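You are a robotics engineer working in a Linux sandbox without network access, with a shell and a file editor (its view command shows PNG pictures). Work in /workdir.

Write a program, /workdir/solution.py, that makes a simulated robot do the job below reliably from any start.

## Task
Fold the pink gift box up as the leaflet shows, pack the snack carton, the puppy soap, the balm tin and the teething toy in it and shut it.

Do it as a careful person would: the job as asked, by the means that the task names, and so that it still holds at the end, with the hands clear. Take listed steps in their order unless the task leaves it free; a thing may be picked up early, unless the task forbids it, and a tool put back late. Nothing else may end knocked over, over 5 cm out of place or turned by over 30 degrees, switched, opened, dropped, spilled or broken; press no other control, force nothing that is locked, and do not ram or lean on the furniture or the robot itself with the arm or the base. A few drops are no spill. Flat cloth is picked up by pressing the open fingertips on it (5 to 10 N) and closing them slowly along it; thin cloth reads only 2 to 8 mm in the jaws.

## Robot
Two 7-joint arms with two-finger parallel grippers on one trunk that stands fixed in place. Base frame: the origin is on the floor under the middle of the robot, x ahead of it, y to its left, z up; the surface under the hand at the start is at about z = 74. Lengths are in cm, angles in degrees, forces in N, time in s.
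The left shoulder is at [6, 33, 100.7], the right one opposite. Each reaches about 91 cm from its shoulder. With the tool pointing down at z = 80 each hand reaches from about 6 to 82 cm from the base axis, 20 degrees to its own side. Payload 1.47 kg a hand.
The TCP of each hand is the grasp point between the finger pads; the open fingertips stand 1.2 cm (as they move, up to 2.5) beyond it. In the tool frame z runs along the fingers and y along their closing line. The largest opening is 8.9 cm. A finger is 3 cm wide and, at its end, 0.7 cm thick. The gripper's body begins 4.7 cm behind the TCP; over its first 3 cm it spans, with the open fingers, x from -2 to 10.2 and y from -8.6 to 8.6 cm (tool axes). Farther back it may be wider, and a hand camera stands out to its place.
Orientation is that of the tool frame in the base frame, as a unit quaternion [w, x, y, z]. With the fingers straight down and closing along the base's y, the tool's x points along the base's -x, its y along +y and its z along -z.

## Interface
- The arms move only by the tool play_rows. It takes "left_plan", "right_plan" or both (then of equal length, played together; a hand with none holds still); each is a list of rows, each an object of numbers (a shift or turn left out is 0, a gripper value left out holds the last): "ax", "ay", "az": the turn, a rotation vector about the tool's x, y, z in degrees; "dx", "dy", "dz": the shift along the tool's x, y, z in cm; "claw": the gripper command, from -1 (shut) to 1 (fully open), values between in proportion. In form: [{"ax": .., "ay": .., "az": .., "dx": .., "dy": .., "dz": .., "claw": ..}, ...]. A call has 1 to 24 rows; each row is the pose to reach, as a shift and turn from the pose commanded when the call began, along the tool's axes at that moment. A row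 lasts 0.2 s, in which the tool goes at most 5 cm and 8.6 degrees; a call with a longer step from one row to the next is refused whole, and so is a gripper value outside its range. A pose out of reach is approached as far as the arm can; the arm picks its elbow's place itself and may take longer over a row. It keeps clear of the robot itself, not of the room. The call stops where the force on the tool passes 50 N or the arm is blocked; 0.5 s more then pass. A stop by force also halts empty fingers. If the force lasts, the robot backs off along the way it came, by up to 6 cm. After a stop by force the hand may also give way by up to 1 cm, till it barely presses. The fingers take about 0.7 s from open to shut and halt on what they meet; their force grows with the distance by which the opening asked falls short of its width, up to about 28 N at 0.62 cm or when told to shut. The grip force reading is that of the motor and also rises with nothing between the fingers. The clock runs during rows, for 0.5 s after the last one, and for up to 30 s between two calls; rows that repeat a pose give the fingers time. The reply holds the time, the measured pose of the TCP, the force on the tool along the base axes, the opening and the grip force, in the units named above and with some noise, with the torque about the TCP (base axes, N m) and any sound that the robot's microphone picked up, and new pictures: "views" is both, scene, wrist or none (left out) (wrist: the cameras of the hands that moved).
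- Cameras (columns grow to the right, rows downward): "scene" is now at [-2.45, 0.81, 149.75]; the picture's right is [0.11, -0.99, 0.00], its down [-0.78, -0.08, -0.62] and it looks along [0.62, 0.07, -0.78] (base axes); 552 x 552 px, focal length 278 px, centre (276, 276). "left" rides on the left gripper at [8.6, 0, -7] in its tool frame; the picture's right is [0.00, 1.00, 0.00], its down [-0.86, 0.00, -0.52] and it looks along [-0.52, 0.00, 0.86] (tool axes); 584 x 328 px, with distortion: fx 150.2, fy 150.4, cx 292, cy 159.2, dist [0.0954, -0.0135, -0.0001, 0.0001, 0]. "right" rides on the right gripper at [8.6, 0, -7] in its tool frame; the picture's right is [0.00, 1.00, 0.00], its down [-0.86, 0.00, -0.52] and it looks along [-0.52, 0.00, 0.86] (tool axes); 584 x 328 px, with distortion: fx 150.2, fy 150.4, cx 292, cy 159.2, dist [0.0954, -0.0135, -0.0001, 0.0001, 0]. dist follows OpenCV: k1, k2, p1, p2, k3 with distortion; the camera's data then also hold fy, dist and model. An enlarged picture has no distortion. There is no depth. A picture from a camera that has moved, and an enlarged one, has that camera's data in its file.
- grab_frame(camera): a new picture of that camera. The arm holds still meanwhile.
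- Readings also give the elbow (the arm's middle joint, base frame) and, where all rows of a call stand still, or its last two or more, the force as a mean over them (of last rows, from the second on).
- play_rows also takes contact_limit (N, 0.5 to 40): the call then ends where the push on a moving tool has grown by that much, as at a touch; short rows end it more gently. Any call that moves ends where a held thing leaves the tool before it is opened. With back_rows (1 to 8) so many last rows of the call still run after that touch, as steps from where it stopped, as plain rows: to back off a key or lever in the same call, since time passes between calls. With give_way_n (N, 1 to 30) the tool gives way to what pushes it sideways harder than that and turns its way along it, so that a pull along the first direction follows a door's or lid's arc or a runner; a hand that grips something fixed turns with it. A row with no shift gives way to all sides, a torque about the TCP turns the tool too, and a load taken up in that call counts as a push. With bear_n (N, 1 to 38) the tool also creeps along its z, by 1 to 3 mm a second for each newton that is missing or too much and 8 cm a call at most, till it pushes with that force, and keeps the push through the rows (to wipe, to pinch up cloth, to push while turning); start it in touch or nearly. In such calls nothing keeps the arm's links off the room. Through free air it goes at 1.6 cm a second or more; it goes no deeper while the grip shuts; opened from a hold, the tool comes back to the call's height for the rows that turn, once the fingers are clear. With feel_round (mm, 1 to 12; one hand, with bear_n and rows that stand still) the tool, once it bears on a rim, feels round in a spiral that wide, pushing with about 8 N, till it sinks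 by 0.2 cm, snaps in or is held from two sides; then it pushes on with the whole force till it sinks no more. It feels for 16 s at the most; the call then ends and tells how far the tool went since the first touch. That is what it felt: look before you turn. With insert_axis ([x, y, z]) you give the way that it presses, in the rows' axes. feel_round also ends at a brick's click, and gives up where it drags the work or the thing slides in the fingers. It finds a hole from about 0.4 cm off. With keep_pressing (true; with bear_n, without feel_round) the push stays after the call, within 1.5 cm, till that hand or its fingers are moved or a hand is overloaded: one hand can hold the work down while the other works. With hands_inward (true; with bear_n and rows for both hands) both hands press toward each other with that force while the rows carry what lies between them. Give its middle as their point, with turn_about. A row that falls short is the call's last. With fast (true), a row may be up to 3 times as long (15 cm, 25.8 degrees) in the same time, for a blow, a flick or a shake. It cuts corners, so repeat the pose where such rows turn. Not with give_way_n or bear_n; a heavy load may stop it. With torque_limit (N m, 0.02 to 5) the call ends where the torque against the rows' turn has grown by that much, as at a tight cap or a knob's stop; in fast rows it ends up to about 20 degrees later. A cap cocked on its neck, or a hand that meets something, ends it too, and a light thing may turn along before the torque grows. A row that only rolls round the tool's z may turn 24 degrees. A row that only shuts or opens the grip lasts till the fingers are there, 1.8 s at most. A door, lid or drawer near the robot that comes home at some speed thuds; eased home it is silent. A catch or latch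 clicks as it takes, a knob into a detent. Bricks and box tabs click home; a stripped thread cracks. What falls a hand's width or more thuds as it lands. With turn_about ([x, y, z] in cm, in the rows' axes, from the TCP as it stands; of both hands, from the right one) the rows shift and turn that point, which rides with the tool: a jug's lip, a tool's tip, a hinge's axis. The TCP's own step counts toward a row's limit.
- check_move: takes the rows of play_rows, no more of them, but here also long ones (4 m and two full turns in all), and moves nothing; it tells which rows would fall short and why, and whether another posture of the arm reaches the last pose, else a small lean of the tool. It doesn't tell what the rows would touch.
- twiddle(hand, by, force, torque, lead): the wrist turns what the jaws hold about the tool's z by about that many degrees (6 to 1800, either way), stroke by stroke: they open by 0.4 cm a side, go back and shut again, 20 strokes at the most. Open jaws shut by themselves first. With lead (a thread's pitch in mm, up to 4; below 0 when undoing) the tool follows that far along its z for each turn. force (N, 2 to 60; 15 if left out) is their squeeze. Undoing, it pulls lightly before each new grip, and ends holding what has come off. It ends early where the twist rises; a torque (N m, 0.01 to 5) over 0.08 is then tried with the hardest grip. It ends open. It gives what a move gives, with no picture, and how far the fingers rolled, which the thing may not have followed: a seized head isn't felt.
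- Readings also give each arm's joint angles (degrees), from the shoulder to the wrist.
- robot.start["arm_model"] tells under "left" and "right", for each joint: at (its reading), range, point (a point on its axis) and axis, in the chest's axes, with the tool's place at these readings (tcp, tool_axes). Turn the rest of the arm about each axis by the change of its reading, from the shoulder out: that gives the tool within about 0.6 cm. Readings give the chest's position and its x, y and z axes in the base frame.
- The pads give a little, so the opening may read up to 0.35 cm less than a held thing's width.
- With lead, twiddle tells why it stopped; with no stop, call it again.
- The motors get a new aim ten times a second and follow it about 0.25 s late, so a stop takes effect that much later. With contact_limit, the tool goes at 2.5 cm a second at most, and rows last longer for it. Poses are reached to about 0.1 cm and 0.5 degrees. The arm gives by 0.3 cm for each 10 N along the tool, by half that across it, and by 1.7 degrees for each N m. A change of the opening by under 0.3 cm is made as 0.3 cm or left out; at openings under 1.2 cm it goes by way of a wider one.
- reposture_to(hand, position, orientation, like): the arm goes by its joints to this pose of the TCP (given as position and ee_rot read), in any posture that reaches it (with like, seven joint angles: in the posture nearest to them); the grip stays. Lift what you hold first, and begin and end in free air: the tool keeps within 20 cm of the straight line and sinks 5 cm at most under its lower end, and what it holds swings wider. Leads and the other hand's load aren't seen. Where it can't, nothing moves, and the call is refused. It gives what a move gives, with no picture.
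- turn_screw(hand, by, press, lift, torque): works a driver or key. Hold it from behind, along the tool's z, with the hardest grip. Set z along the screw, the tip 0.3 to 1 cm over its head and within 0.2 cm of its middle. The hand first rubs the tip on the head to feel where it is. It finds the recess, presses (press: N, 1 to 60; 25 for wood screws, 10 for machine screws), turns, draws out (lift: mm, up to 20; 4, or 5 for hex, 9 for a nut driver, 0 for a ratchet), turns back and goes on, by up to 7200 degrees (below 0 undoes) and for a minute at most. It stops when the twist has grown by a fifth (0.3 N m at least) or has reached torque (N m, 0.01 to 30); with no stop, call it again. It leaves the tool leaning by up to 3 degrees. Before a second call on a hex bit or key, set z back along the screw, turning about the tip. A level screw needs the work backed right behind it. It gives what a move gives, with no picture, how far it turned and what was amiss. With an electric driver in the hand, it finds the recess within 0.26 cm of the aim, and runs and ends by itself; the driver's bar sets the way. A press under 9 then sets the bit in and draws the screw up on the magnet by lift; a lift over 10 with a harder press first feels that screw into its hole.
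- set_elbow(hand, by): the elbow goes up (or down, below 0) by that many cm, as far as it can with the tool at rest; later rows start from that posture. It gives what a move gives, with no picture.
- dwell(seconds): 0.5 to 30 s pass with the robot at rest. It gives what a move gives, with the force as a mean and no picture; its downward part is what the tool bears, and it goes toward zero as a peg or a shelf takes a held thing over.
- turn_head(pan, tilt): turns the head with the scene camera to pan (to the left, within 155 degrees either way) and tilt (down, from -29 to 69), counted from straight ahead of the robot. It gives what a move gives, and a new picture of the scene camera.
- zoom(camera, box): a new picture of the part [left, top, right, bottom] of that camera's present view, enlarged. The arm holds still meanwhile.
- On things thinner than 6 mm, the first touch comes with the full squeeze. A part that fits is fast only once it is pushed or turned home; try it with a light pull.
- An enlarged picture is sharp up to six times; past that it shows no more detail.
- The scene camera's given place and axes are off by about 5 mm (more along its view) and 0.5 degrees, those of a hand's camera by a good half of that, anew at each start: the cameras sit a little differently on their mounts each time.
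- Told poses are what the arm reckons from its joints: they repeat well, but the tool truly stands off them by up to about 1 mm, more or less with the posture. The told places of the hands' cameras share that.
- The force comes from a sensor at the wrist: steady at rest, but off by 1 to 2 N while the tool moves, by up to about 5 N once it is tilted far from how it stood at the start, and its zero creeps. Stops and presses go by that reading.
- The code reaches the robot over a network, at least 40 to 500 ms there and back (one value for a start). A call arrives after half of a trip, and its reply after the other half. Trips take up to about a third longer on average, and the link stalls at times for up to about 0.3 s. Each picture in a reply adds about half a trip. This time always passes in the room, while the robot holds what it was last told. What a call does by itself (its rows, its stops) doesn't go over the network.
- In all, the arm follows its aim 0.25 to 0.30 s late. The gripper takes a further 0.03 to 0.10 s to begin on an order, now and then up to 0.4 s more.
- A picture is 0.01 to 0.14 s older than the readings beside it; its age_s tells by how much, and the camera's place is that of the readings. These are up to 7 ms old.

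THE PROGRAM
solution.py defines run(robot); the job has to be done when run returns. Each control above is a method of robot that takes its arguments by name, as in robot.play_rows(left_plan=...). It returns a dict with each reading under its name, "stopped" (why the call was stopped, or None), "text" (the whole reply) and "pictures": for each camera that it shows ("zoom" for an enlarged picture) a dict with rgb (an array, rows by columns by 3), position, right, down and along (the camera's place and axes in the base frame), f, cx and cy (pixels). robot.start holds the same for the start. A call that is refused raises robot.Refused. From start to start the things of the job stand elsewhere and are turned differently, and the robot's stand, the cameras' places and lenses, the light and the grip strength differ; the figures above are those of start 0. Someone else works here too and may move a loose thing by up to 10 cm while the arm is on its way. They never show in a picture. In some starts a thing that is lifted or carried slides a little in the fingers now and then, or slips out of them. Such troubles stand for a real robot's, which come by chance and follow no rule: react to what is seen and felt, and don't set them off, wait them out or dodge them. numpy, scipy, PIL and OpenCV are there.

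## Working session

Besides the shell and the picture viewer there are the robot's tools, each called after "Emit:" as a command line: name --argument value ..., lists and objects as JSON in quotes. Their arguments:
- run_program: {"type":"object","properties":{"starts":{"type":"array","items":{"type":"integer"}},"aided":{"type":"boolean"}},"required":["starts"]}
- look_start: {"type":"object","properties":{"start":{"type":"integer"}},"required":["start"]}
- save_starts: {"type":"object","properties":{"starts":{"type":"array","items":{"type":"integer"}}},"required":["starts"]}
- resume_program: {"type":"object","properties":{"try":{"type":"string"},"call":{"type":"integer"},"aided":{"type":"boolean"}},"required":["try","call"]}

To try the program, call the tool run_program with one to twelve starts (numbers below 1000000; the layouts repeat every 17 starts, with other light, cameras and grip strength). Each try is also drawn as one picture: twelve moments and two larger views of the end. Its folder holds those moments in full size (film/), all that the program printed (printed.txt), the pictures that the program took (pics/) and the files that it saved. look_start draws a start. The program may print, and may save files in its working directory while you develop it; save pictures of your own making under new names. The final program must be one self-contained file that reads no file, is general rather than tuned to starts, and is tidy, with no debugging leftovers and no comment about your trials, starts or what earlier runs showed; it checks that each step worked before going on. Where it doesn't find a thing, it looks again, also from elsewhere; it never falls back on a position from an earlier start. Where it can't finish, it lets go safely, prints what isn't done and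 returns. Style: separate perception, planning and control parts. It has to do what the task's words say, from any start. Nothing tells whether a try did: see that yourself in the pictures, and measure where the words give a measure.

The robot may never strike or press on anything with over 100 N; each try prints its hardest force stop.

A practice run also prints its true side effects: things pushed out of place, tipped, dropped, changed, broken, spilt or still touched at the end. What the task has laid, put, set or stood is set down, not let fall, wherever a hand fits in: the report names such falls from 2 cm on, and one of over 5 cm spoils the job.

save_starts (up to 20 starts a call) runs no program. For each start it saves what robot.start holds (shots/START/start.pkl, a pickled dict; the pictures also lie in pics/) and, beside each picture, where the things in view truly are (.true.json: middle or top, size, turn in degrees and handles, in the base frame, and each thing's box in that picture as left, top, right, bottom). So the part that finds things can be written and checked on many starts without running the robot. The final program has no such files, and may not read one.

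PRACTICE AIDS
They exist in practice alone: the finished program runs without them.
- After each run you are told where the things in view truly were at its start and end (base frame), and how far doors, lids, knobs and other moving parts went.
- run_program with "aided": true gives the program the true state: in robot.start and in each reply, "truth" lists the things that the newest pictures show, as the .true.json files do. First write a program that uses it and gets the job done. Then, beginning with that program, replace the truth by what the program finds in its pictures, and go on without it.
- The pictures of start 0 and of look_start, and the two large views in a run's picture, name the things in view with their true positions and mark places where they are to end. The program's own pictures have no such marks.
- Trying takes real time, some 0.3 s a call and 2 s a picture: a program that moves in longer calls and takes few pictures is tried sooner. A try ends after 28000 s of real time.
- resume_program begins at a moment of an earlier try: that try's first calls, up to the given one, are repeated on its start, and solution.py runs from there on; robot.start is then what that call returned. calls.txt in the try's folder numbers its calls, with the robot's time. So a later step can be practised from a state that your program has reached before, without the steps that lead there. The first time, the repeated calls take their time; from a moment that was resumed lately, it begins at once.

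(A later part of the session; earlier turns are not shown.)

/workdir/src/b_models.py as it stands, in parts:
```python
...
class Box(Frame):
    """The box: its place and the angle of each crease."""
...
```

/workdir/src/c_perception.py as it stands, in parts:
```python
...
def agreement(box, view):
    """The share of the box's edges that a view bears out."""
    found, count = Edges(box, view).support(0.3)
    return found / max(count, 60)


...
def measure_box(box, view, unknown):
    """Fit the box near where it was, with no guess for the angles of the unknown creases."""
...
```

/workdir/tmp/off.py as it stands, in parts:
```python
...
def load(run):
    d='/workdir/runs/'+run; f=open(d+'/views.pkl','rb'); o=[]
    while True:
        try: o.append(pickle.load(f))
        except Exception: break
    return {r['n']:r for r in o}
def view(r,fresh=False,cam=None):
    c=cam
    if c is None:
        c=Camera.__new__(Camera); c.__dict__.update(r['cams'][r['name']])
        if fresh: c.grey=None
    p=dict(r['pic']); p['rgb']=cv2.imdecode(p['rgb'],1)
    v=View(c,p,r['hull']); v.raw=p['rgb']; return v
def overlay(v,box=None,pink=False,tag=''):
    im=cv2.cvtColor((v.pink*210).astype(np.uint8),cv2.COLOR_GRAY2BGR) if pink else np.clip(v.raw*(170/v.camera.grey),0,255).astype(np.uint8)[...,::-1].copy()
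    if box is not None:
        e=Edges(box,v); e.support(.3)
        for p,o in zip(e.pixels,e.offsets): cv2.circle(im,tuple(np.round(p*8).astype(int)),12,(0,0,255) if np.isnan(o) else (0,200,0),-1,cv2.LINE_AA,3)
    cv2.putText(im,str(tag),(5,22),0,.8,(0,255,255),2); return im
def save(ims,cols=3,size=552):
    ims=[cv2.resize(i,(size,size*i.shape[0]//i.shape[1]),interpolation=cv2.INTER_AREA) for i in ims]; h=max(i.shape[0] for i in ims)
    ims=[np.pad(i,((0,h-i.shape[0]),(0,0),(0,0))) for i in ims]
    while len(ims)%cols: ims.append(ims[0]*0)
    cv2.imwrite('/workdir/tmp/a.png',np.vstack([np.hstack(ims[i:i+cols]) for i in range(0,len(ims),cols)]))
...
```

Emit:
run_program --starts '[17,18,29,24,26,21]' --aided true

```text
start 17: the program ran to its end; ended at 1017 s after 405 calls; force stops 0; side effects: none; picture: runs/048_start17/film.png
truly, at the start (base frame, cm): pink gift box middle [60.6, 31.4, 74.1], turned -80.0 degrees; snack carton middle [70.1, -13.2, 75.8], turned 137.0 degrees; pink gift box inside top [61.0, 31.4, 74.3], turned -80.0 degrees; puppy soap middle [68.3, -20.8, 75.7], turned 144.0 degrees; balm tin middle [77.6, -10.6, 75.7], turned 140.0 degrees; teething toy middle [78.9, -3.3, 75.7], turned 145.0 degrees; pink gift box front wall middle [52.0, 29.8, 74.1], turned to 0.0 degrees (shut 90.0, open 0.0); pink gift box right front ear middle [54.0, 18.9, 74.1], turned to -0.0 degrees (shut 90.0, open 0.0); pink gift box left front ear middle [50.1, 40.8, 74.1], turned to -0.0 degrees (shut 90.0, open 0.0); pink gift box right outer wall middle [62.6, 19.8, 74.1], turned to -0.0 degrees (shut 90.0, open 0.0); pink gift box right wall top middle [63.2, 16.6, 74.1], turned to 0.0 degrees (shut 90.0, open 0.0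); pink gift box right inner wall middle [63.8, 13.5, 74.1], turned to 0.0 degrees (shut 90.0, open 0.0); pink gift box left outer wall middle [58.6, 42.9, 74.1], turned to -0.0 degrees (shut 90.0, open 0.0); pink gift box left wall top middle [58.0, 46.1, 74.1], turned to 0.0 degrees (shut 90.0, open 0.0)
truly, at the end (base frame, cm): pink gift box middle [53.3, 14.4, 74.1], turned -99.0 degrees; snack carton middle [54.9, 10.2, 75.3], turned 171.0 degrees; pink gift box inside top [53.7, 14.3, 74.3], turned -99.0 degrees; puppy soap middle [57.5, 17.2, 75.2], turned 81.0 degrees; pink gift box left wall top middle [54.6, 22.8, 79.9], turned to 93.5 degrees (shut 90.0, open 0.0); pink gift box left front ear middle [51.3, 23.3, 76.9], turned to 89.5 degrees (shut 90.0, open 0.0); pink gift box left outer wall middle [54.6, 23.1, 77.1], turned to 89.5 degrees (shut 90.0, open 0.0); pink gift box left lid wing middle [54.4, 21.5, 77.7], turned to 102.2 degrees (shut 90.0, open 0.0); pink gift box left inner wall middle [54.5, 22.4, 77.1], turned to 85.8 degrees (shut 90.0, open 0.0); pink gift box right wall top middle [52.0, 5.9, 79.9], turned to 93.0 degrees (shut 90.0, open 0.0); pink gift box left back ear middle [57.8, 22.3, 76.9], turned to 89.5 degrees (shut 90.0, open 0.0); pink gift box right outer wall middle [51.9, 5.6, 77.1], turned to 89.5 degrees (shut 90.0, open 0.0); pink gift box right front ear middle [48.7, 6.5, 76.9], turned to 89.5 degrees (shut 90.0, open 0.0); pink gift box right inner wall middle [52.0, 6.3, 77.1], turned to 86.3 degrees (shut 90.0, open 0.0); pink gift box right lid wing middle [52.2, 7.2, 77.7], turned to 102.2 degrees (shut 90.0, open 0.0); pink gift box right back ear middle [55.2, 5.4, 76.9], turned to 89.5 degrees (shut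 90.0, open 0.0)
truly, parts that move: pink gift box front wall turns from 90 (shut) to 0 (open) degrees: 0 at the start, -0.1 to 151.7 on the way, 89.3 at the end; pink gift box right front ear turns from 90 (shut) to 0 (open) degrees: -0 at the start, -48.2 to 154.1 on the way, 89.5 at the end; pink gift box left front ear turns from 90 (shut) to 0 (open) degrees: -0 at the start, -48.2 to 155.9 on the way, 89.5 at the end; pink gift box right outer wall turns from 90 (shut) to 0 (open) degrees: -0 at the start, -0 to 90.5 on the way, 89.5 at the end; pink gift box right wall top turns from 90 (shut) to 0 (open) degrees: 0 at the start, -0.4 to 126.7 on the way, 93 at the end; pink gift box right inner wall turns from 90 (shut) to 0 (open) degrees: 0 at the start, 0 to 109.9 on the way, 86.3 at the end; pink gift box left outer wall turns from 90 (shut) to 0 (open) degrees: -0 at the start, -0 to 90.4 on the way, 89.5 at the end; pink gift box left wall top turns from 90 (shut) to 0 (open) degrees: 0 at the start, 0 to 128.8 on the way, 93.5 at the end
The gift box is folded, packed and shut.

start 18: the program ran to its end; ended at 999 s after 425 calls; force stops 0; side effects: none; picture: runs/048_start18/film.png
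truly, at the start (base frame, cm): pink gift box middle [65.4, 27.5, 74.1], turned 42.0 degrees; snack carton middle [74.3, -18.3, 75.8], turned -79.0 degrees; pink gift box inside top [65.1, 27.8, 74.3], turned 42.0 degrees; puppy soap middle [80.2, -13.2, 75.7], turned -72.0 degrees; balm tin middle [66.7, -16.2, 75.7], turned -76.0 degrees; teething toy middle [61.5, -21.3, 75.7], turned -71.0 degrees; pink gift box left inner wall middle [51.8, 15.4, 74.1], turned to 0.0 degrees (shut 90.0, open 0.0); pink gift box left wall top middle [54.2, 17.6, 74.1], turned to 0.0 degrees (shut 90.0, open 0.0); pink gift box left outer wall middle [56.6, 19.7, 74.1], turned to -0.0 degrees (shut 90.0, open 0.0); pink gift box left back ear middle [51.3, 26.6, 74.1], turned to 0.0 degrees (shut 90.0, open 0.0); pink gift box left front ear middle [62.8, 13.7, 74.1], turned to -0.0 degrees (shut 90.0, open 0.0); pink gift box left lid wing middle [46.4, 34.1, 74.1], turned to 0.0 degrees (shut 90.0, open 0.0); pink gift box back wall middle [59.5, 34.1, 74.1], turned to -0.0 degrees (shut 90.0, open 0.0); pink gift box lid middle [53.8, 40.6, 74.1], turned to -0.0 degrees (shut 90.0, open 0.0); pink gift box front wall middle [71.2, 21.0, 74.1], turned to 0.0 degrees (shut 90.0, open 0.0); gift goods board middle [71.0, -17.6, 74.6], turned -76.0 degrees
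truly, at the end (base frame, cm): pink gift box middle [57.2, 14.0, 74.1], turned -92.0 degrees; snack carton middle [59.3, 10.3, 75.3], turned -3.0 degrees; pink gift box inside top [57.6, 14.0, 74.3], turned -92.0 degrees; puppy soap middle [61.1, 17.4, 75.2], turned -93.0 degrees; balm tin middle [56.6, 18.6, 75.2], turned -59.0 degrees; teething toy middle [53.8, 11.7, 75.2], turned 88.0 degrees; pink gift box left wall top middle [57.6, 22.5, 79.9], turned to 94.5 degrees (shut 90.0, open 0.0); pink gift box left front ear middle [54.3, 22.7, 76.9], turned to 89.5 degrees (shut 90.0, open 0.0); pink gift box left outer wall middle [57.6, 22.9, 77.1], turned to 89.6 degrees (shut 90.0, open 0.0); pink gift box left lid wing middle [57.5, 21.3, 77.7], turned to 100.3 degrees (shut 90.0, open 0.0); pink gift box left inner wall middle [57.6, 22.2, 77.0], turned to 85.6 degrees (shut 90.0, open 0.0); pink gift box right wall top middle [56.9, 5.5, 79.9], turned to 93.9 degrees (shut 90.0, open 0.0); pink gift box left back ear middle [60.8, 22.4, 76.9], turned to 89.5 degrees (shut 90.0, open 0.0); pink gift box right outer wall middle [56.9, 5.2, 77.1], turned to 89.6 degrees (shut 90.0, open 0.0); pink gift box right front ear middle [53.6, 5.7, 76.9], turned to 89.5 degrees (shut 90.0, open 0.0); pink gift box right inner wall middle [56.9, 5.9, 77.1], turned to 86.2 degrees (shut 90.0, open 0.0)
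truly, parts that move: pink gift box left inner wall turns from 90 (shut) to 0 (open) degrees: 0 at the start, 0 to 108 on the way, 85.6 at the end; pink gift box left wall top turns from 90 (shut) to 0 (open) degrees: 0 at the start, 0 to 129.5 on the way, 94.5 at the end; pink gift box left outer wall turns from 90 (shut) to 0 (open) degrees: -0 at the start, -0 to 90.4 on the way, 89.6 at the end; pink gift box left back ear turns from 90 (shut) to 0 (open) degrees: 0 at the start, -33.8 to 149.4 on the way, 89.5 at the end; pink gift box left front ear turns from 90 (shut) to 0 (open) degrees: -0 at the start, -48.7 to 153.5 on the way, 89.5 at the end; pink gift box left lid wing turns from 90 (shut) to 0 (open) degrees: 0 at the start, 0 to 172 on the way, 100.3 at the end; pink gift box back wall turns from 90 (shut) to 0 (open) degrees: -0 at the start, -0.7 to 149.5 on the way, 90.7 at the end; pink gift box lid turns from 90 (shut) to 0 (open) degrees: -0 at the start, -2.3 to 90.3 on the way, 90.3 at the end
The gift box is folded, packed and shut.

start 29: the program ran to its end; ended at 652 s after 329 calls; force stops 0; side effects: none; picture: runs/048_start29/film.png
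truly, at the start (base frame, cm): pink gift box middle [57.1, 24.2, 74.1], turned -109.0 degrees; snack carton middle [64.3, -8.4, 75.8], turned 26.0 degrees; pink gift box inside top [57.4, 24.1, 74.3], turned -109.0 degrees; puppy soap middle [57.9, -4.0, 75.7], turned 33.0 degrees; balm tin middle [64.1, -16.3, 75.7], turned 29.0 degrees; teething toy middle [70.5, -20.1, 75.7], turned 34.0 degrees; pink gift box right front ear middle [45.3, 16.5, 74.1], turned to -0.0 degrees (shut 90.0, open 0.0); pink gift box right wall top middle [52.3, 10.0, 74.1], turned to 0.0 degrees (shut 90.0, open 0.0); pink gift box right inner wall middle [51.2, 7.0, 74.1], turned to 0.0 degrees (shut 90.0, open 0.0); pink gift box right outer wall middle [53.3, 13.1, 74.1], turned to -0.0 degrees (shut 90.0, open 0.0); pink gift box front wall middle [48.8, 27.0, 74.1], turned to 0.0 degrees (shut 90.0, open 0.0); gift goods board middle [64.5, -11.8, 74.6], turned 29.0 degrees; pink gift box right back ear middle [61.7, 10.9, 74.1], turned to 0.0 degrees (shut 90.0, open 0.0); pink gift box left front ear middle [52.4, 37.5, 74.1], turned to -0.0 degrees (shut 90.0, open 0.0)
truly, at the end (base frame, cm): pink gift box middle [47.9, 15.1, 74.1], turned -90.0 degrees; snack carton middle [51.4, -18.6, 75.0], turned 106.0 degrees; pink gift box inside top [48.3, 15.1, 74.3], turned -90.0 degrees; puppy soap middle [57.9, -4.0, 75.7], turned 33.0 degrees; balm tin middle [64.1, -16.3, 75.7], turned 29.0 degrees; teething toy middle [70.5, -20.1, 75.7], turned 34.0 degrees; pink gift box left lid wing middle [53.6, 24.9, 85.8], turned to 0.0 degrees (shut 90.0, open 0.0); pink gift box left wall top middle [47.9, 23.7, 79.9], turned to 94.6 degrees (shut 90.0, open 0.0); pink gift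 box left outer wall middle [47.9, 24.0, 77.1], turned to 89.6 degrees (shut 90.0, open 0.0); pink gift box left front ear middle [44.6, 23.7, 77.0], turned to 89.5 degrees (shut 90.0, open 0.0); pink gift box tuck flap middle [53.3, 15.1, 94.0], turned to 1.2 degrees (shut 90.0, open 0.0); pink gift box left inner wall middle [47.9, 23.3, 77.0], turned to 85.9 degrees (shut 90.0, open 0.0); pink gift box left back ear middle [51.2, 23.6, 76.9], turned to 89.5 degrees (shut 90.0, open 0.0); pink gift box lid middle [53.6, 15.1, 85.7], turned to 0.9 degrees (shut 90.0, open 0.0); pink gift box front wall middle [41.9, 15.2, 77.0], turned to 89.3 degrees (shut 90.0, open 0.0); pink gift box back wall middle [53.7, 15.1, 77.1], turned to 90.5 degrees (shut 90.0, open 0.0)
truly, parts that move: pink gift box right front ear turns from 90 (shut) to 0 (open) degrees: -0 at the start, -49.4 to 153.6 on the way, 89.5 at the end; pink gift box right wall top turns from 90 (shut) to 0 (open) degrees: 0 at the start, -0.4 to 127.1 on the way, 93.9 at the end; pink gift box right inner wall turns from 90 (shut) to 0 (open) degrees: 0 at the start, 0 to 109.8 on the way, 86.4 at the end; pink gift box right outer wall turns from 90 (shut) to 0 (open) degrees: -0 at the start, -0 to 90.5 on the way, 89.6 at the end; pink gift box front wall turns from 90 (shut) to 0 (open) degrees: 0 at the start, -0.3 to 152.1 on the way, 89.3 at the end; pink gift box right back ear turns from 90 (shut) to 0 (open) degrees: 0 at the start, -43.3 to 147.7 on the way, 89.5 at the end; pink gift box left front ear turns from 90 (shut) to 0 (open) degrees: -0 at the start, -49.4 to 152 on the way, 89.5 at the end; pink gift box left outer wall turns from 90 (shut) to 0 (open) degrees: -0 at the start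, -0 to 90.4 on the way, 89.6 at the end
Not done: pack the goods, shut the box (could not pack the snack carton).

start 24: the program ran to its end; ended at 783 s after 370 calls; force stops 0; side effects: none; picture: runs/048_start24/film.png
truly, at the start (base frame, cm): pink gift box middle [57.5, 24.4, 74.1], turned -43.0 degrees; snack carton middle [60.7, -16.8, 75.8], turned 67.0 degrees; pink gift box inside top [57.8, 24.6, 74.3], turned -43.0 degrees; puppy soap middle [52.9, -17.8, 75.7], turned 74.0 degrees; balm tin middle [65.7, -22.9, 75.7], turned 70.0 degrees; teething toy middle [73.0, -21.6, 75.7], turned 75.0 degrees; pink gift box back wall middle [63.5, 30.8, 74.1], turned to -0.0 degrees (shut 90.0, open 0.0); pink gift box left back ear middle [55.4, 38.3, 74.1], turned to 0.0 degrees (shut 90.0, open 0.0); pink gift box left outer wall middle [48.9, 32.4, 74.1], turned to -0.0 degrees (shut 90.0, open 0.0); pink gift box lid middle [69.5, 37.0, 74.1], turned to -0.0 degrees (shut 90.0, open 0.0); pink gift box left wall top middle [46.6, 34.7, 74.1], turned to 0.0 degrees (shut 90.0, open 0.0); pink gift box right back ear middle [71.5, 23.0, 74.1], turned to 0.0 degrees (shut 90.0, open 0.0); pink gift box left lid wing middle [62.4, 43.9, 74.1], turned to 0.0 degrees (shut 90.0, open 0.0); pink gift box front wall middle [51.5, 18.0, 74.1], turned to 0.0 degrees (shut 90.0, open 0.0); pink gift box right outer wall middle [66.0, 16.3, 74.1], turned to -0.0 degrees (shut 90.0, open 0.0); gift goods board middle [63.0, -19.3, 74.6], turned 70.0 degrees
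truly, at the end (base frame, cm): pink gift box middle [48.5, 14.5, 74.1], turned -94.0 degrees; snack carton middle [50.5, 10.4, 75.3], turned 176.0 degrees; pink gift box inside top [48.9, 14.5, 74.3], turned -94.0 degrees; puppy soap middle [52.5, 17.6, 75.2], turned 85.0 degrees; balm tin middle [48.4, 18.8, 75.2], turned 95.0 degrees; teething toy middle [45.0, 12.0, 75.2], turned 85.0 degrees; pink gift box left lid wing middle [49.2, 21.8, 82.2], turned to 101.9 degrees (shut 90.0, open 0.0); pink gift box tuck flap middle [43.4, 14.9, 86.8], turned to 57.3 degrees (shut 90.0, open 0.0); pink gift box left wall top middle [49.1, 23.0, 79.9], turned to 94.4 degrees (shut 90.0, open 0.0); pink gift box left front ear middle [45.9, 23.3, 76.9], turned to 89.5 degrees (shut 90.0, open 0.0); pink gift box left outer wall middle [49.1, 23.4, 77.1], turned to 89.6 degrees (shut 90.0, open 0.0); pink gift box left inner wall middle [49.1, 22.7, 77.0], turned to 85.7 degrees (shut 90.0, open 0.0); pink gift box right wall top middle [47.9, 6.0, 79.9], turned to 93.8 degrees (shut 90.0, open 0.0); pink gift box right lid wing middle [48.2, 7.3, 82.2], turned to 101.9 degrees (shut 90.0, open 0.0); pink gift box lid middle [50.2, 14.4, 83.7], turned to 49.7 degrees (shut 90.0, open 0.0); pink gift box right outer wall middle [47.9, 5.7, 77.1], turned to 89.6 degrees (shut 90.0, open 0.0)
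truly, parts that move: pink gift box back wall turns from 90 (shut) to 0 (open) degrees: -0 at the start, -0.9 to 148.4 on the way, 89.2 at the end; pink gift box left back ear turns from 90 (shut) to 0 (open) degrees: 0 at the start, -28.9 to 148.1 on the way, 89.5 at the end; pink gift box left outer wall turns from 90 (shut) to 0 (open) degrees: -0 at the start, -0 to 90.4 on the way, 89.6 at the end; pink gift box lid turns from 90 (shut) to 0 (open) degrees: -0 at the start, -2.1 to 84 on the way, 49.7 at the end; pink gift box left wall top turns from 90 (shut) to 0 (open) degrees: 0 at the start, 0 to 129.4 on the way, 94.4 at the end; pink gift box right back ear turns from 90 (shut) to 0 (open) degrees: 0 at the start, -28.9 to 146.5 on the way, 89.5 at the end; pink gift box left lid wing turns from 90 (shut) to 0 (open) degrees: 0 at the start, 0 to 172 on the way, 101.9 at the end; pink gift box front wall turns from 90 (shut) to 0 (open) degrees: 0 at the start, -0.2 to 153 on the way, 90.6 at the end
The gift box is folded, packed and shut.

start 26: the program ran to its end; ended at 683 s after 315 calls; force stops 0; side effects: none; picture: runs/048_start26/film.png
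truly, at the start (base frame, cm): pink gift box middle [49.4, 33.3, 74.1], turned -90.0 degrees; snack carton middle [69.6, -18.5, 75.8], turned -154.0 degrees; pink gift box inside top [49.8, 33.3, 74.3], turned -90.0 degrees; puppy soap middle [76.1, -23.0, 75.7], turned -147.0 degrees; balm tin middle [69.9, -10.7, 75.7], turned -151.0 degrees; teething toy middle [63.6, -6.8, 75.7], turned -146.0 degrees; pink gift box right outer wall middle [49.4, 21.5, 74.1], turned to -0.0 degrees (shut 90.0, open 0.0); pink gift box front wall middle [40.7, 33.3, 74.1], turned to -0.0 degrees (shut 90.0, open 0.0); pink gift box right front ear middle [40.7, 22.2, 74.1], turned to -0.0 degrees (shut 90.0, open 0.0); pink gift box right wall top middle [49.4, 18.3, 74.1], turned to 0.0 degrees (shut 90.0, open 0.0); pink gift box right inner wall middle [49.4, 15.1, 74.1], turned to 0.0 degrees (shut 90.0, open 0.0); pink gift box right back ear middle [58.1, 22.1, 74.1], turned to 0.0 degrees (shut 90.0, open 0.0); pink gift box back wall middle [58.3, 33.2, 74.1], turned to -0.0 degrees (shut 90.0, open 0.0); pink gift box left front ear middle [40.8, 44.4, 74.1], turned to -0.0 degrees (shut 90.0, open 0.0); pink gift box left outer wall middle [49.5, 45.0, 74.1], turned to -0.0 degrees (shut 90.0, open 0.0); pink gift box left back ear middle [58.1, 44.3, 74.1], turned to 0.0 degrees (shut 90.0, open 0.0)
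truly, at the end (base frame, cm): pink gift box middle [48.0, 14.0, 74.1], turned -90.0 degrees; snack carton middle [47.6, 0.3, 75.0], turned -3.0 degrees; pink gift box inside top [48.4, 14.0, 74.3], turned -90.0 degrees; puppy soap middle [76.1, -23.0, 75.7], turned -147.0 degrees; balm tin middle [69.9, -10.7, 75.7], turned -151.0 degrees; teething toy middle [63.6, -6.8, 75.7], turned -146.0 degrees; pink gift box tuck flap middle [53.7, 13.9, 94.0], turned to 1.4 degrees (shut 90.0, open 0.0); pink gift box right lid wing middle [53.8, 4.1, 85.8], turned to -0.6 degrees (shut 90.0, open 0.0); pink gift box lid middle [53.8, 13.9, 85.7], turned to 0.3 degrees (shut 90.0, open 0.0); pink gift box right wall top middle [47.9, 5.5, 79.9], turned to 93.9 degrees (shut 90.0, open 0.0); pink gift box right front ear middle [44.6, 5.5, 77.0], turned to 89.5 degrees (shut 90.0, open 0.0); pink gift box right outer wall middle [47.9, 5.1, 77.1], turned to 89.6 degrees (shut 90.0, open 0.0); pink gift box right inner wall middle [47.9, 5.8, 77.1], turned to 86.4 degrees (shut 90.0, open 0.0); pink gift box front wall middle [42.0, 14.0, 77.0], turned to 89.3 degrees (shut 90.0, open 0.0); pink gift box right back ear middle [51.2, 5.4, 76.9], turned to 89.5 degrees (shut 90.0, open 0.0); pink gift box left lid wing middle [53.9, 23.8, 85.8], turned to 0.0 degrees (shut 90.0, open 0.0)
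truly, parts that move: pink gift box right outer wall turns from 90 (shut) to 0 (open) degrees: -0 at the start, -0 to 90.5 on the way, 89.6 at the end; pink gift box front wall turns from 90 (shut) to 0 (open) degrees: -0 at the start, -0 to 152.6 on the way, 89.3 at the end; pink gift box right front ear turns from 90 (shut) to 0 (open) degrees: -0 at the start, -51.3 to 151.8 on the way, 89.5 at the end; pink gift box right wall top turns from 90 (shut) to 0 (open) degrees: 0 at the start, -0.4 to 127.7 on the way, 93.9 at the end; pink gift box right inner wall turns from 90 (shut) to 0 (open) degrees: 0 at the start, 0 to 107.4 on the way, 86.4 at the end; pink gift box right back ear turns from 90 (shut) to 0 (open) degrees: 0 at the start, -37.3 to 148.8 on the way, 89.5 at the end; pink gift box back wall turns from 90 (shut) to 0 (open) degrees: -0 at the start, -0.6 to 150.4 on the way, 90 at the end; pink gift box left front ear turns from 90 (shut) to 0 (open) degrees: -0 at the start, -51.3 to 152.1 on the way, 89.5 at the end
Not done: pack the goods, shut the box (could not pack the snack carton).

start 21: the program ran to its end; ended at 917 s after 380 calls; force stops 0; side effects: none; picture: runs/048_start21/film.png
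truly, at the start (base frame, cm): pink gift box middle [55.9, 20.7, 74.1], turned -109.0 degrees; snack carton middle [70.8, -14.6, 75.8], turned 117.0 degrees; pink gift box inside top [56.2, 20.5, 74.3], turned -109.0 degrees; puppy soap middle [66.5, -21.1, 75.7], turned 124.0 degrees; balm tin middle [78.7, -14.7, 75.7], turned 120.0 degrees; teething toy middle [82.5, -8.3, 75.7], turned 125.0 degrees; pink gift box front wall middle [47.6, 23.5, 74.1], turned to 0.0 degrees (shut 90.0, open 0.0); pink gift box right front ear middle [44.1, 12.9, 74.1], turned to -0.0 degrees (shut 90.0, open 0.0); pink gift box right outer wall middle [52.1, 9.5, 74.1], turned to -0.0 degrees (shut 90.0, open 0.0); pink gift box left front ear middle [51.2, 34.0, 74.1], turned to -0.0 degrees (shut 90.0, open 0.0); pink gift box left outer wall middle [59.6, 31.8, 74.1], turned to -0.0 degrees (shut 90.0, open 0.0); pink gift box right wall top middle [51.0, 6.5, 74.1], turned to 0.0 degrees (shut 90.0, open 0.0); pink gift box back wall middle [64.2, 17.8, 74.1], turned to -0.0 degrees (shut 90.0, open 0.0); pink gift box left wall top middle [60.7, 34.8, 74.1], turned to 0.0 degrees (shut 90.0, open 0.0); pink gift box right inner wall middle [50.0, 3.4, 74.1], turned to 0.0 degrees (shut 90.0, open 0.0); pink gift box right back ear middle [60.5, 7.4, 74.1], turned to 0.0 degrees (shut 90.0, open 0.0)
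truly, at the end (base frame, cm): pink gift box middle [47.5, 14.3, 74.1], turned -94.0 degrees; snack carton middle [49.4, 10.3, 75.3], turned 176.0 degrees; pink gift box inside top [47.9, 14.2, 74.3], turned -94.0 degrees; puppy soap middle [51.5, 17.4, 75.2], turned -94.0 degrees; balm tin middle [47.1, 18.4, 75.2], turned 142.0 degrees; teething toy middle [43.7, 11.7, 75.2], turned 87.0 degrees; pink gift box left wall top middle [48.1, 22.8, 79.9], turned to 94.2 degrees (shut 90.0, open 0.0); pink gift box left front ear middle [44.8, 23.0, 76.9], turned to 89.5 degrees (shut 90.0, open 0.0); pink gift box left outer wall middle [48.2, 23.1, 77.1], turned to 89.6 degrees (shut 90.0, open 0.0); pink gift box left lid wing middle [48.0, 21.5, 77.9], turned to 101.9 degrees (shut 90.0, open 0.0); pink gift box left inner wall middle [48.1, 22.4, 77.0], turned to 86.0 degrees (shut 90.0, open 0.0); pink gift box right wall top middle [46.9, 5.8, 79.9], turned to 93.8 degrees (shut 90.0, open 0.0); pink gift box left back ear middle [51.4, 22.5, 76.9], turned to 89.5 degrees (shut 90.0, open 0.0); pink gift box right outer wall middle [46.9, 5.4, 77.1], turned to 89.6 degrees (shut 90.0, open 0.0); pink gift box right front ear middle [43.6, 6.0, 76.9], turned to 89.5 degrees (shut 90.0, open 0.0); pink gift box right inner wall middle [46.9, 6.1, 77.1], turned to 86.3 degrees (shut 90.0, open 0.0)
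truly, parts that move: pink gift box front wall turns from 90 (shut) to 0 (open) degrees: 0 at the start, -0.2 to 152.7 on the way, 89.4 at the end; pink gift box right front ear turns from 90 (shut) to 0 (open) degrees: -0 at the start, -51.5 to 154 on the way, 89.5 at the end; pink gift box right outer wall turns from 90 (shut) to 0 (open) degrees: -0 at the start, -0 to 90.5 on the way, 89.6 at the end; pink gift box left front ear turns from 90 (shut) to 0 (open) degrees: -0 at the start, -51.5 to 152.9 on the way, 89.5 at the end; pink gift box left outer wall turns from 90 (shut) to 0 (open) degrees: -0 at the start, -0 to 90.4 on the way, 89.6 at the end; pink gift box right wall top turns from 90 (shut) to 0 (open) degrees: 0 at the start, -0.4 to 126.7 on the way, 93.8 at the end; pink gift box back wall turns from 90 (shut) to 0 (open) degrees: -0 at the start, -1 to 151 on the way, 91 at the end; pink gift box left wall top turns from 90 (shut) to 0 (open) degrees: 0 at the start, 0 to 128.4 on the way, 94.2 at the end
The gift box is folded, packed and shut.
```

```bash
cd /workdir
tmp/sm 048 | cut -c1-150
```

```text
== 048_start17
edge 44.5 -89.8 work [46.51 18.01] e(-0.46 -0.17 0.1) back=9 flap=-4 back=88 front=91 Rbe=89 Rfe=89 Lbe=89 Lfe=95 back=88 Lfe=95 Lfe=96 Lw=103 Lfe=96 
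373 shut_lid row 10 (left hand): TOUCH 
382 shut_lid.track.measure NOFIT right 0.75 e(0.09 -0.13 0.3) Rbe=84 Rbe=84 Rbe=80 
PRINT The gift box is folded, packed and shut. 
END calls 405 t 1016.8 
== 048_start18
edge 49.5 -90.2 work [51.49 17.99] e(-0.37 -0.14 -0.7) back=9 back=33 back=89 front=91 Rbe=88 Rfe=90 Lbe=89 Lfe=93 back=89   Lw=102  Rw=103 
398 shut_lid row 4 (left hand): TOUCH Rbe=84 Rbe=81 
415 shut_lid row 12 (left hand): TOUCH Rbe=82 
PRINT The gift box is folded, packed and shut. 
END calls 425 t 999.0 
== 048_start21
edge 39.4 -90.0 work [41.4 18. ] e(-0.67 -0.19 0.3) back=9 flap=-5 back=90 front=92 Rbe=88 Rfe=91 Lbe=89 Lfe=93 back=90   Lw=103  Rw=103 Rbe=82 
PRINT The gift box is folded, packed and shut. 
END calls 380 t 916.6 
== 048_start24
edge 39.7 -89.8 work [41.71 18.01] e(-0.35 -0.23 -0.2) back=9 flap=-5 back=88 front=92 Rbe=89 Rfe=89 Lbe=89 Lfe=91 back=88   Lw=103  Rw=103 
360 shut_lid row 4 (left hand): TOUCH Rfe=84 
PRINT The gift box is folded, packed and shut. 
END calls 370 t 783.3 
== 048_start26
edge 40.0 -90.0 work [42. 18.] e(0.27 0.82 -0.4) back=10 flap=-4 back=90 front=91 Rbe=83 Rbe=83 Rbe=83 Rbe=83 Rbe=83 Rbe=83 Rbe=83 
221 pack.lay.carry row 12 (right hand): the held thing left the tool 
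224 pack.search carton table [17.95 -0.09] e [ 0.12 -4.18] -2 
226 pack.approach.sight carton table [12.44 -4.32] e [-4.05  1.37] 2 
228 pack.approach.sight carton table [13.03 -6.1 ] e [-5.83  0.8 ] -88 
233 pack.approach.sight carton table [17.13 -5.04] e [-4.82 -3.31] 3 
238 pack.approach.sight carton table [13.73 -6.09] e [-5.83  0.1 ] -86 
243 pack.approach.sight carton table [16.55 -5.44] e [-5.2  -2.73] 2 
246 pack.search carton table [17.95 -0.19] e [ 0.02 -4.18] -2 
248 pack.approach.sight carton table [12.35 -4.42] e [-4.14  1.47] 2 
250 pack.approach.sight carton table [13.07 -6.12] e [-5.85  0.76] -88 
255 pack.approach.sight carton table [17.04 -5.28] e [-5.05 -3.22] -36 
260 pack.approach.sight carton table [12.62 -6.46] e [-6.19  1.21] 84 
265 pack.approach.sight carton table [32.43 -5.3 ] e [ -5.23 -18.61] 54 
268 pack.search carton table [17.95 -0.09] e [ 0.12 -4.18] -1 
270 pack.approach.sight carton table [12.42 -4.39] e [-4.12  1.39] 3 
272 pack.approach.sight carton table [13.13 -6.12] e [-5.86  0.7 ] -87 
277 pack.approach.sight carton table [17.15 -5.33] e [-5.11 -3.33] 10 
282 pack.approach.sight carton table [14.04 -6.12] e [-5.86 -0.21] -87 
287 pack.approach.sight carton table [21.07 -5.03] e [-4.84 -7.26] -36 
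290 pack.search carton table [17.95  0.01] e [ 0.23 -4.18] -2 
292 pack.approach.sight carton table [12.34 -4.28] e [-4.    1.47] 3 
294 pack.approach.sight carton table [13.06 -6.13] e [-5.86  0.77] -88 
299 pack.approach.sight carton table [19.26 -5.06] e [-4.86 -5.44] -36 
304 pack.approach.sight carton table [13.03 -5.74] e [-5.48  0.8 ] -87 
309 pack.approach.sight carton table [18.09 -5.27] e [-5.05 -4.27] -36 
PRINT Not done: pack the goods, shut the box (could not pack the snack carton). 
END calls 315 t 682.7 
== 048_start29
edge 40.4 -90.6 work [42.39 19.48] e(0.35 -0.64 -0.3) back=9 flap=-4 back=91 front=91 Rbe=88 Rfe=90 Lbe=90 Lfe=92 back=91   
218 pack.lay.carry row 20 (right hand): the held thing left the tool 
225 pack.approach.sight carton table [21.66 -3.43] e [-1.55  5.04] 75 
230 pack.approach.sight carton table [26.23 -6.38] e [-4.56  0.52] -18 
235 pack.approach.sight carton table [25.93 -5.04] e [-3.22  0.8 ] 36 
240 pack.approach.sight carton table [25.78 -6.25] e [-4.43  0.97] -15 
245 pack.approach.sight carton table [24.76 -4.68] e [-2.84  1.96] 75 
252 pack.approach.sight carton table [21.06 -3.19] e [-1.3   5.64] 76 
257 pack.approach.sight carton table [26.57 -6.44] e [-4.62  0.18] -15 
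262 pack.approach.sight carton table [25.57 -5.12] e [-3.29  1.16] 36 
267 pack.approach.sight carton table [25.72 -6.32] e [-4.49  1.02] -16 
270 pack.pick.sight carton table [19.5  -4.74] e [-8.62 14.32] -46 
274 pack.search carton table [33.61  2.95] e [-1.14  0.1 ] -16 
278 pack.approach.sight carton table [27.69  3.63] e [-0.37  6.01] 72 
283 pack.approach.sight carton table [33.28  2.5 ] e [-1.59  0.44] -14 
288 pack.approach.sight carton table [28.91  6.24] e [2.22 4.75] 12 
290 pack.approach.sight carton table [43.12 -7.1 ] e [-11.33  -9.26] 76 
295 pack.approach.sight carton table [56.91 -5.42] e [ -9.85 -23.07] -90 
299 pack.search carton table [33.53  2.95] e [-1.14  0.18] -16 
303 pack.approach.sight carton table [28.72  4.29] e [0.27 4.97] 74 
308 pack.approach.sight carton table [33.81  3.18] e [-0.91 -0.1 ] -2 
313 pack.approach.sight carton table [ 44.77 -11.92] e [-16.17 -10.84] 74 
318 pack.approach.sight carton table [56.07 -7.48] e [-11.9 -22.2] -67 
323 pack.approach.sight carton table [66.53 -7.35] e [-11.92 -32.66] 74 
PRINT Not done: pack the goods, shut the box (could not pack the snack carton). 
END calls 329 t 652.1 
```

```bash
cd /workdir; for s in 048_start24 048_start18 048_start17 048_start21; do echo == $s; grep 'shut_lid' runs/$s/detail.txt | sed -E 's/ (carton|soap|tin|toy)\([^)]*\)//g; s/shut_lid\.?//; s/\|.*//; s/\(the readings.*//' | grep -v -e reposture -e dwell | grep -v -E '^[0-9]+ +[a-z_]* ?[LR] F-?[01],-?[01],-?[01] w[0-9.]+ $' | cut -c1-110; done
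```

```text
== 048_start24
# 350 back_up 0.1 0.1 -0.9 e(-0.08 -0.08 0.1) 0.99
352 back_up R F1,-0,-0 w0.00 box(48.0,14.0,74.1 y-91 t0) 
355 straddle_lid L F0,-1,3 w5.25 flap=83 lid=4 
356 straddle_lid L F-1,1,3 w4.40 flap=92 back=91 lid=28 
# 356 straddle_lid stopped in row 14 (left hand): the held thing left the tool
357 straddle_lid L F-2,-0,4 w4.40 flap=95 
358  L F-4,2,9 w4.29 box(48.1,14.1,74.2 y-91 t0) flap=101 
359  L F-2,1,4 w4.44 box(48.2,14.0,74.1 y-90 t0) flap=94 lid=31 
# 359  stopped in row 4 (left hand): the held thing left the tool
360  L F-3,2,4 w4.40 box(48.4,14.0,74.1 y-90 t0) flap=99 back=90 
# 360  stopped in row 4 (left hand): TOUCH
361  L F-9,1,9 w6.29 box(48.4,14.0,75.8 y-92 t16) flap=90 lid=67 
362  L F-14,3,11 w6.25 box(48.7,14.1,75.9 y-95 t18) flap=83 lid=77 
363  L F-16,4,10 w6.25 box(49.1,14.0,75.7 y-96 t15) flap=71 back=86 lid=83 
365  L F0,1,-1 w5.99 box(48.5,14.5,74.1 y-94 t0) flap=57 back=89 lid=50 
# 369  -0.4 0.5 -3.8 e(0.03 -0.09 0.2) 0.82 lid=96/50 flap=90/57 Rfe=84/90
== 048_start18
# 387 back_up -0.2 0.2 -0.2 e(-0.09 -0.02 -0.2) 0.99
388 back_up R F2,-0,0 w0.00 
389 back_up R F2,-0,1 w0.00 box(58.1,14.2,74.1 y-91 t0) 
390 straddle_lid L F0,0,-2 w2.40 
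392 straddle_lid L F0,1,2 w5.05 flap=86 back=91 lid=14 
393 straddle_lid L F-2,1,2 w4.08 box(58.1,14.1,74.1 y-91 t0) flap=99 lid=49 
394  L F-6,1,3 w3.92 box(58.3,14.2,74.2 y-92 t0) flap=116 lid=52 
395  L F-6,2,5 w5.08 lid=66 
396  L F2,0,1 w5.83 box(57.1,14.0,74.1 y-93 t0) flap=103 lid=70 
397  L F-1,1,9 w6.13 lid=76 
398  L F0,1,0 w5.99 box(57.3,14.0,74.1 y-92 t0) flap=98 lid=80 
# 398  stopped in row 4 (left hand): TOUCH
402  R F2,1,-0 w0.00 
403  R F2,0,0 w8.88 
# 404  0.0 -0.7 -1.8 e(-0.02 -0.03 0.2) 0.87 front=73/90 lid=80/80 flap=92/98 Rbe=84/90
# 405  -0.1 -0.8 -1.2 e(-0.09 0.08 0.8) 0.81 front=78/90 lid=81/80 flap=48/98 Rbe=81/90
# 408 back_up -0.1 -0.6 -2.3 e(0.10 0.14 -0.3) 0.98 flap=48/98 Rbe=81/90
410 back_up R F2,0,0 w0.00 
415  L F0,0,-1 w5.05 lid=84 flap=95 
# 415  stopped in row 12 (left hand): TOUCH
418  L F0,1,1 w6.05 flap=89 lid=90 
422  R F2,0,0 w0.00 
423  R F2,0,-0 w8.88 
# 424  0.1 -0.8 -2.0 e(-0.03 -0.07 0.0) 0.98 lid=89/90 Lw=108/102 Rfe=83/90 Rbe=82/90
== 048_start17
# 364 back_up -0.1 0.2 -0.6 e(-0.01 -0.01 0.6) 0.99 Lfe=96/90
366 back_up R F1,-1,-2 w0.00 
367 straddle_lid L F-2,0,1 w2.40 
369 straddle_lid L F-2,-0,4 w5.21 flap=87 lid=4 
370 straddle_lid L F-3,1,4 w4.29 flap=93 back=91 lid=25 
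# 370 straddle_lid stopped in row 12 (left hand): the held thing left the tool
371 straddle_lid L F-3,0,5 w4.29 flap=98 lid=30 
372  L F-6,1,10 w4.21 box(53.3,14.1,74.2 y-91 t0) flap=102 lid=28 
373  L F-5,0,6 w4.83 box(53.3,13.9,75.1 y-91 t9) back=88 lid=48 
# 373  stopped in row 10 (left hand): TOUCH
374  L F-9,1,10 w6.32 box(53.6,14.1,75.5 y-93 t14) flap=96 back=87 lid=68 
375  L F-16,2,20 w6.37 box(53.8,13.9,75.1 y-94 t9) flap=93 back=85 lid=70 
376  L F-23,4,22 w6.29 box(54.7,13.7,74.4 y-95 t2) 
378  L F-2,0,2 w6.05 box(54.1,14.4,74.1 y-96 t0) flap=69 back=89 lid=44 
379  L F-1,0,1 w5.99 front=89 
380  R F0,-1,-1 w0.00 flap=59 
# 382 track.measure NOFIT right 0.75 e(0.09 -0.13 0.3)
# 384  -0.2 1.1 -6.9 e(0.09 -0.16 0.3) 0.97 lid=42/42 flap=90/59 Lfe=96/90 Rfe=83/90 Rbe=84/90
# 385  -0.2 1.1 -6.8 e(0.08 -0.15 0.4) 0.94 lid=41/42 flap=49/59 Lfe=96/90 Rfe=84/90 Rbe=84/90
# 388 back_up -0.4 1.1 -6.8 e(0.08 0.04 0.4) 0.99 Lfe=96/90 Rbe=84/90
393 straddle_lid L F-4,1,3 w4.13 flap=95 lid=50 
394  L F-5,2,3 w3.89 box(54.2,14.4,74.2 y-97 t0) flap=115 lid=53 
395  L F-5,1,3 w5.00 box(54.2,14.3,74.1 y-97 t0) lid=70 
396  L F0,-0,2 w6.05 box(53.3,14.4,74.1 y-99 t0) flap=102 
397  L F-2,0,4 w5.99 flap=97 lid=81 
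398  L F-2,0,3 w5.99 flap=89 lid=91 
402  R F0,-0,-2 w0.00 
403  R F1,-2,-1 w8.83 
# 404  -0.3 0.2 -8.7 e(-0.11 -0.10 0.5) 0.98 lid=89/91 Lfe=96/90 Rfe=81/90 Rbe=80/90
== 048_start21
# 362 back_up -0.3 0.3 -1.9 e(-0.17 -0.01 0.1) 0.99
363 back_up R F0,2,-3 w0.00 
364 back_up R F-0,2,-3 w0.00 box(48.3,14.3,74.1 y-93 t0) 
367 straddle_lid L F-0,2,3 w5.00 flap=85 back=91 lid=14 
368 straddle_lid L F-3,1,3 w4.07 box(48.4,14.2,74.1 y-92 t0) flap=96 lid=48 
369  L F-4,1,4 w3.89 box(48.5,14.3,74.1 y-93 t0) flap=116 lid=50 
370  L F-3,2,5 w5.25 lid=64 
371  L F1,1,2 w5.96 box(47.5,14.3,74.1 y-94 t0) flap=103 lid=69 
372  L F0,1,3 w5.96 flap=98 lid=80 
373  L F0,0,4 w5.99 flap=91 lid=89 
377  R F0,2,-3 w0.00 
378  R F-0,2,-2 w8.88 
# 379  -0.2 -0.6 -4.0 e(-0.08 -0.14 0.0) 0.96 lid=89/89 Lw=107/102 Rbe=82/90
```

```bash
cd /workdir; cat > tmp/v1.py <<'P'
exec(open('/workdir/tmp/off.py').read())
ims=[]
for run in ('048_start24','048_start18','048_start21'):
    R=load(run); n=max(R); r=R[n]; v=view(r); b=measure_box(Box(r['state']),v,('lid',)); ims.append(overlay(v,b,tag='%s %d lid %.0f %.2f'%(run[-2:],n,b['lid'],agreement(b,v))))
for run,n in (('048_start26',224),('048_start26',226),('048_start29',225)):
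    ims.append(overlay(view(load(run)[n]),tag='%s %d'%(run[-2:],n)))
save(ims,3,520)
P
python3 tmp/v1.py
```

```text
(no output)
```

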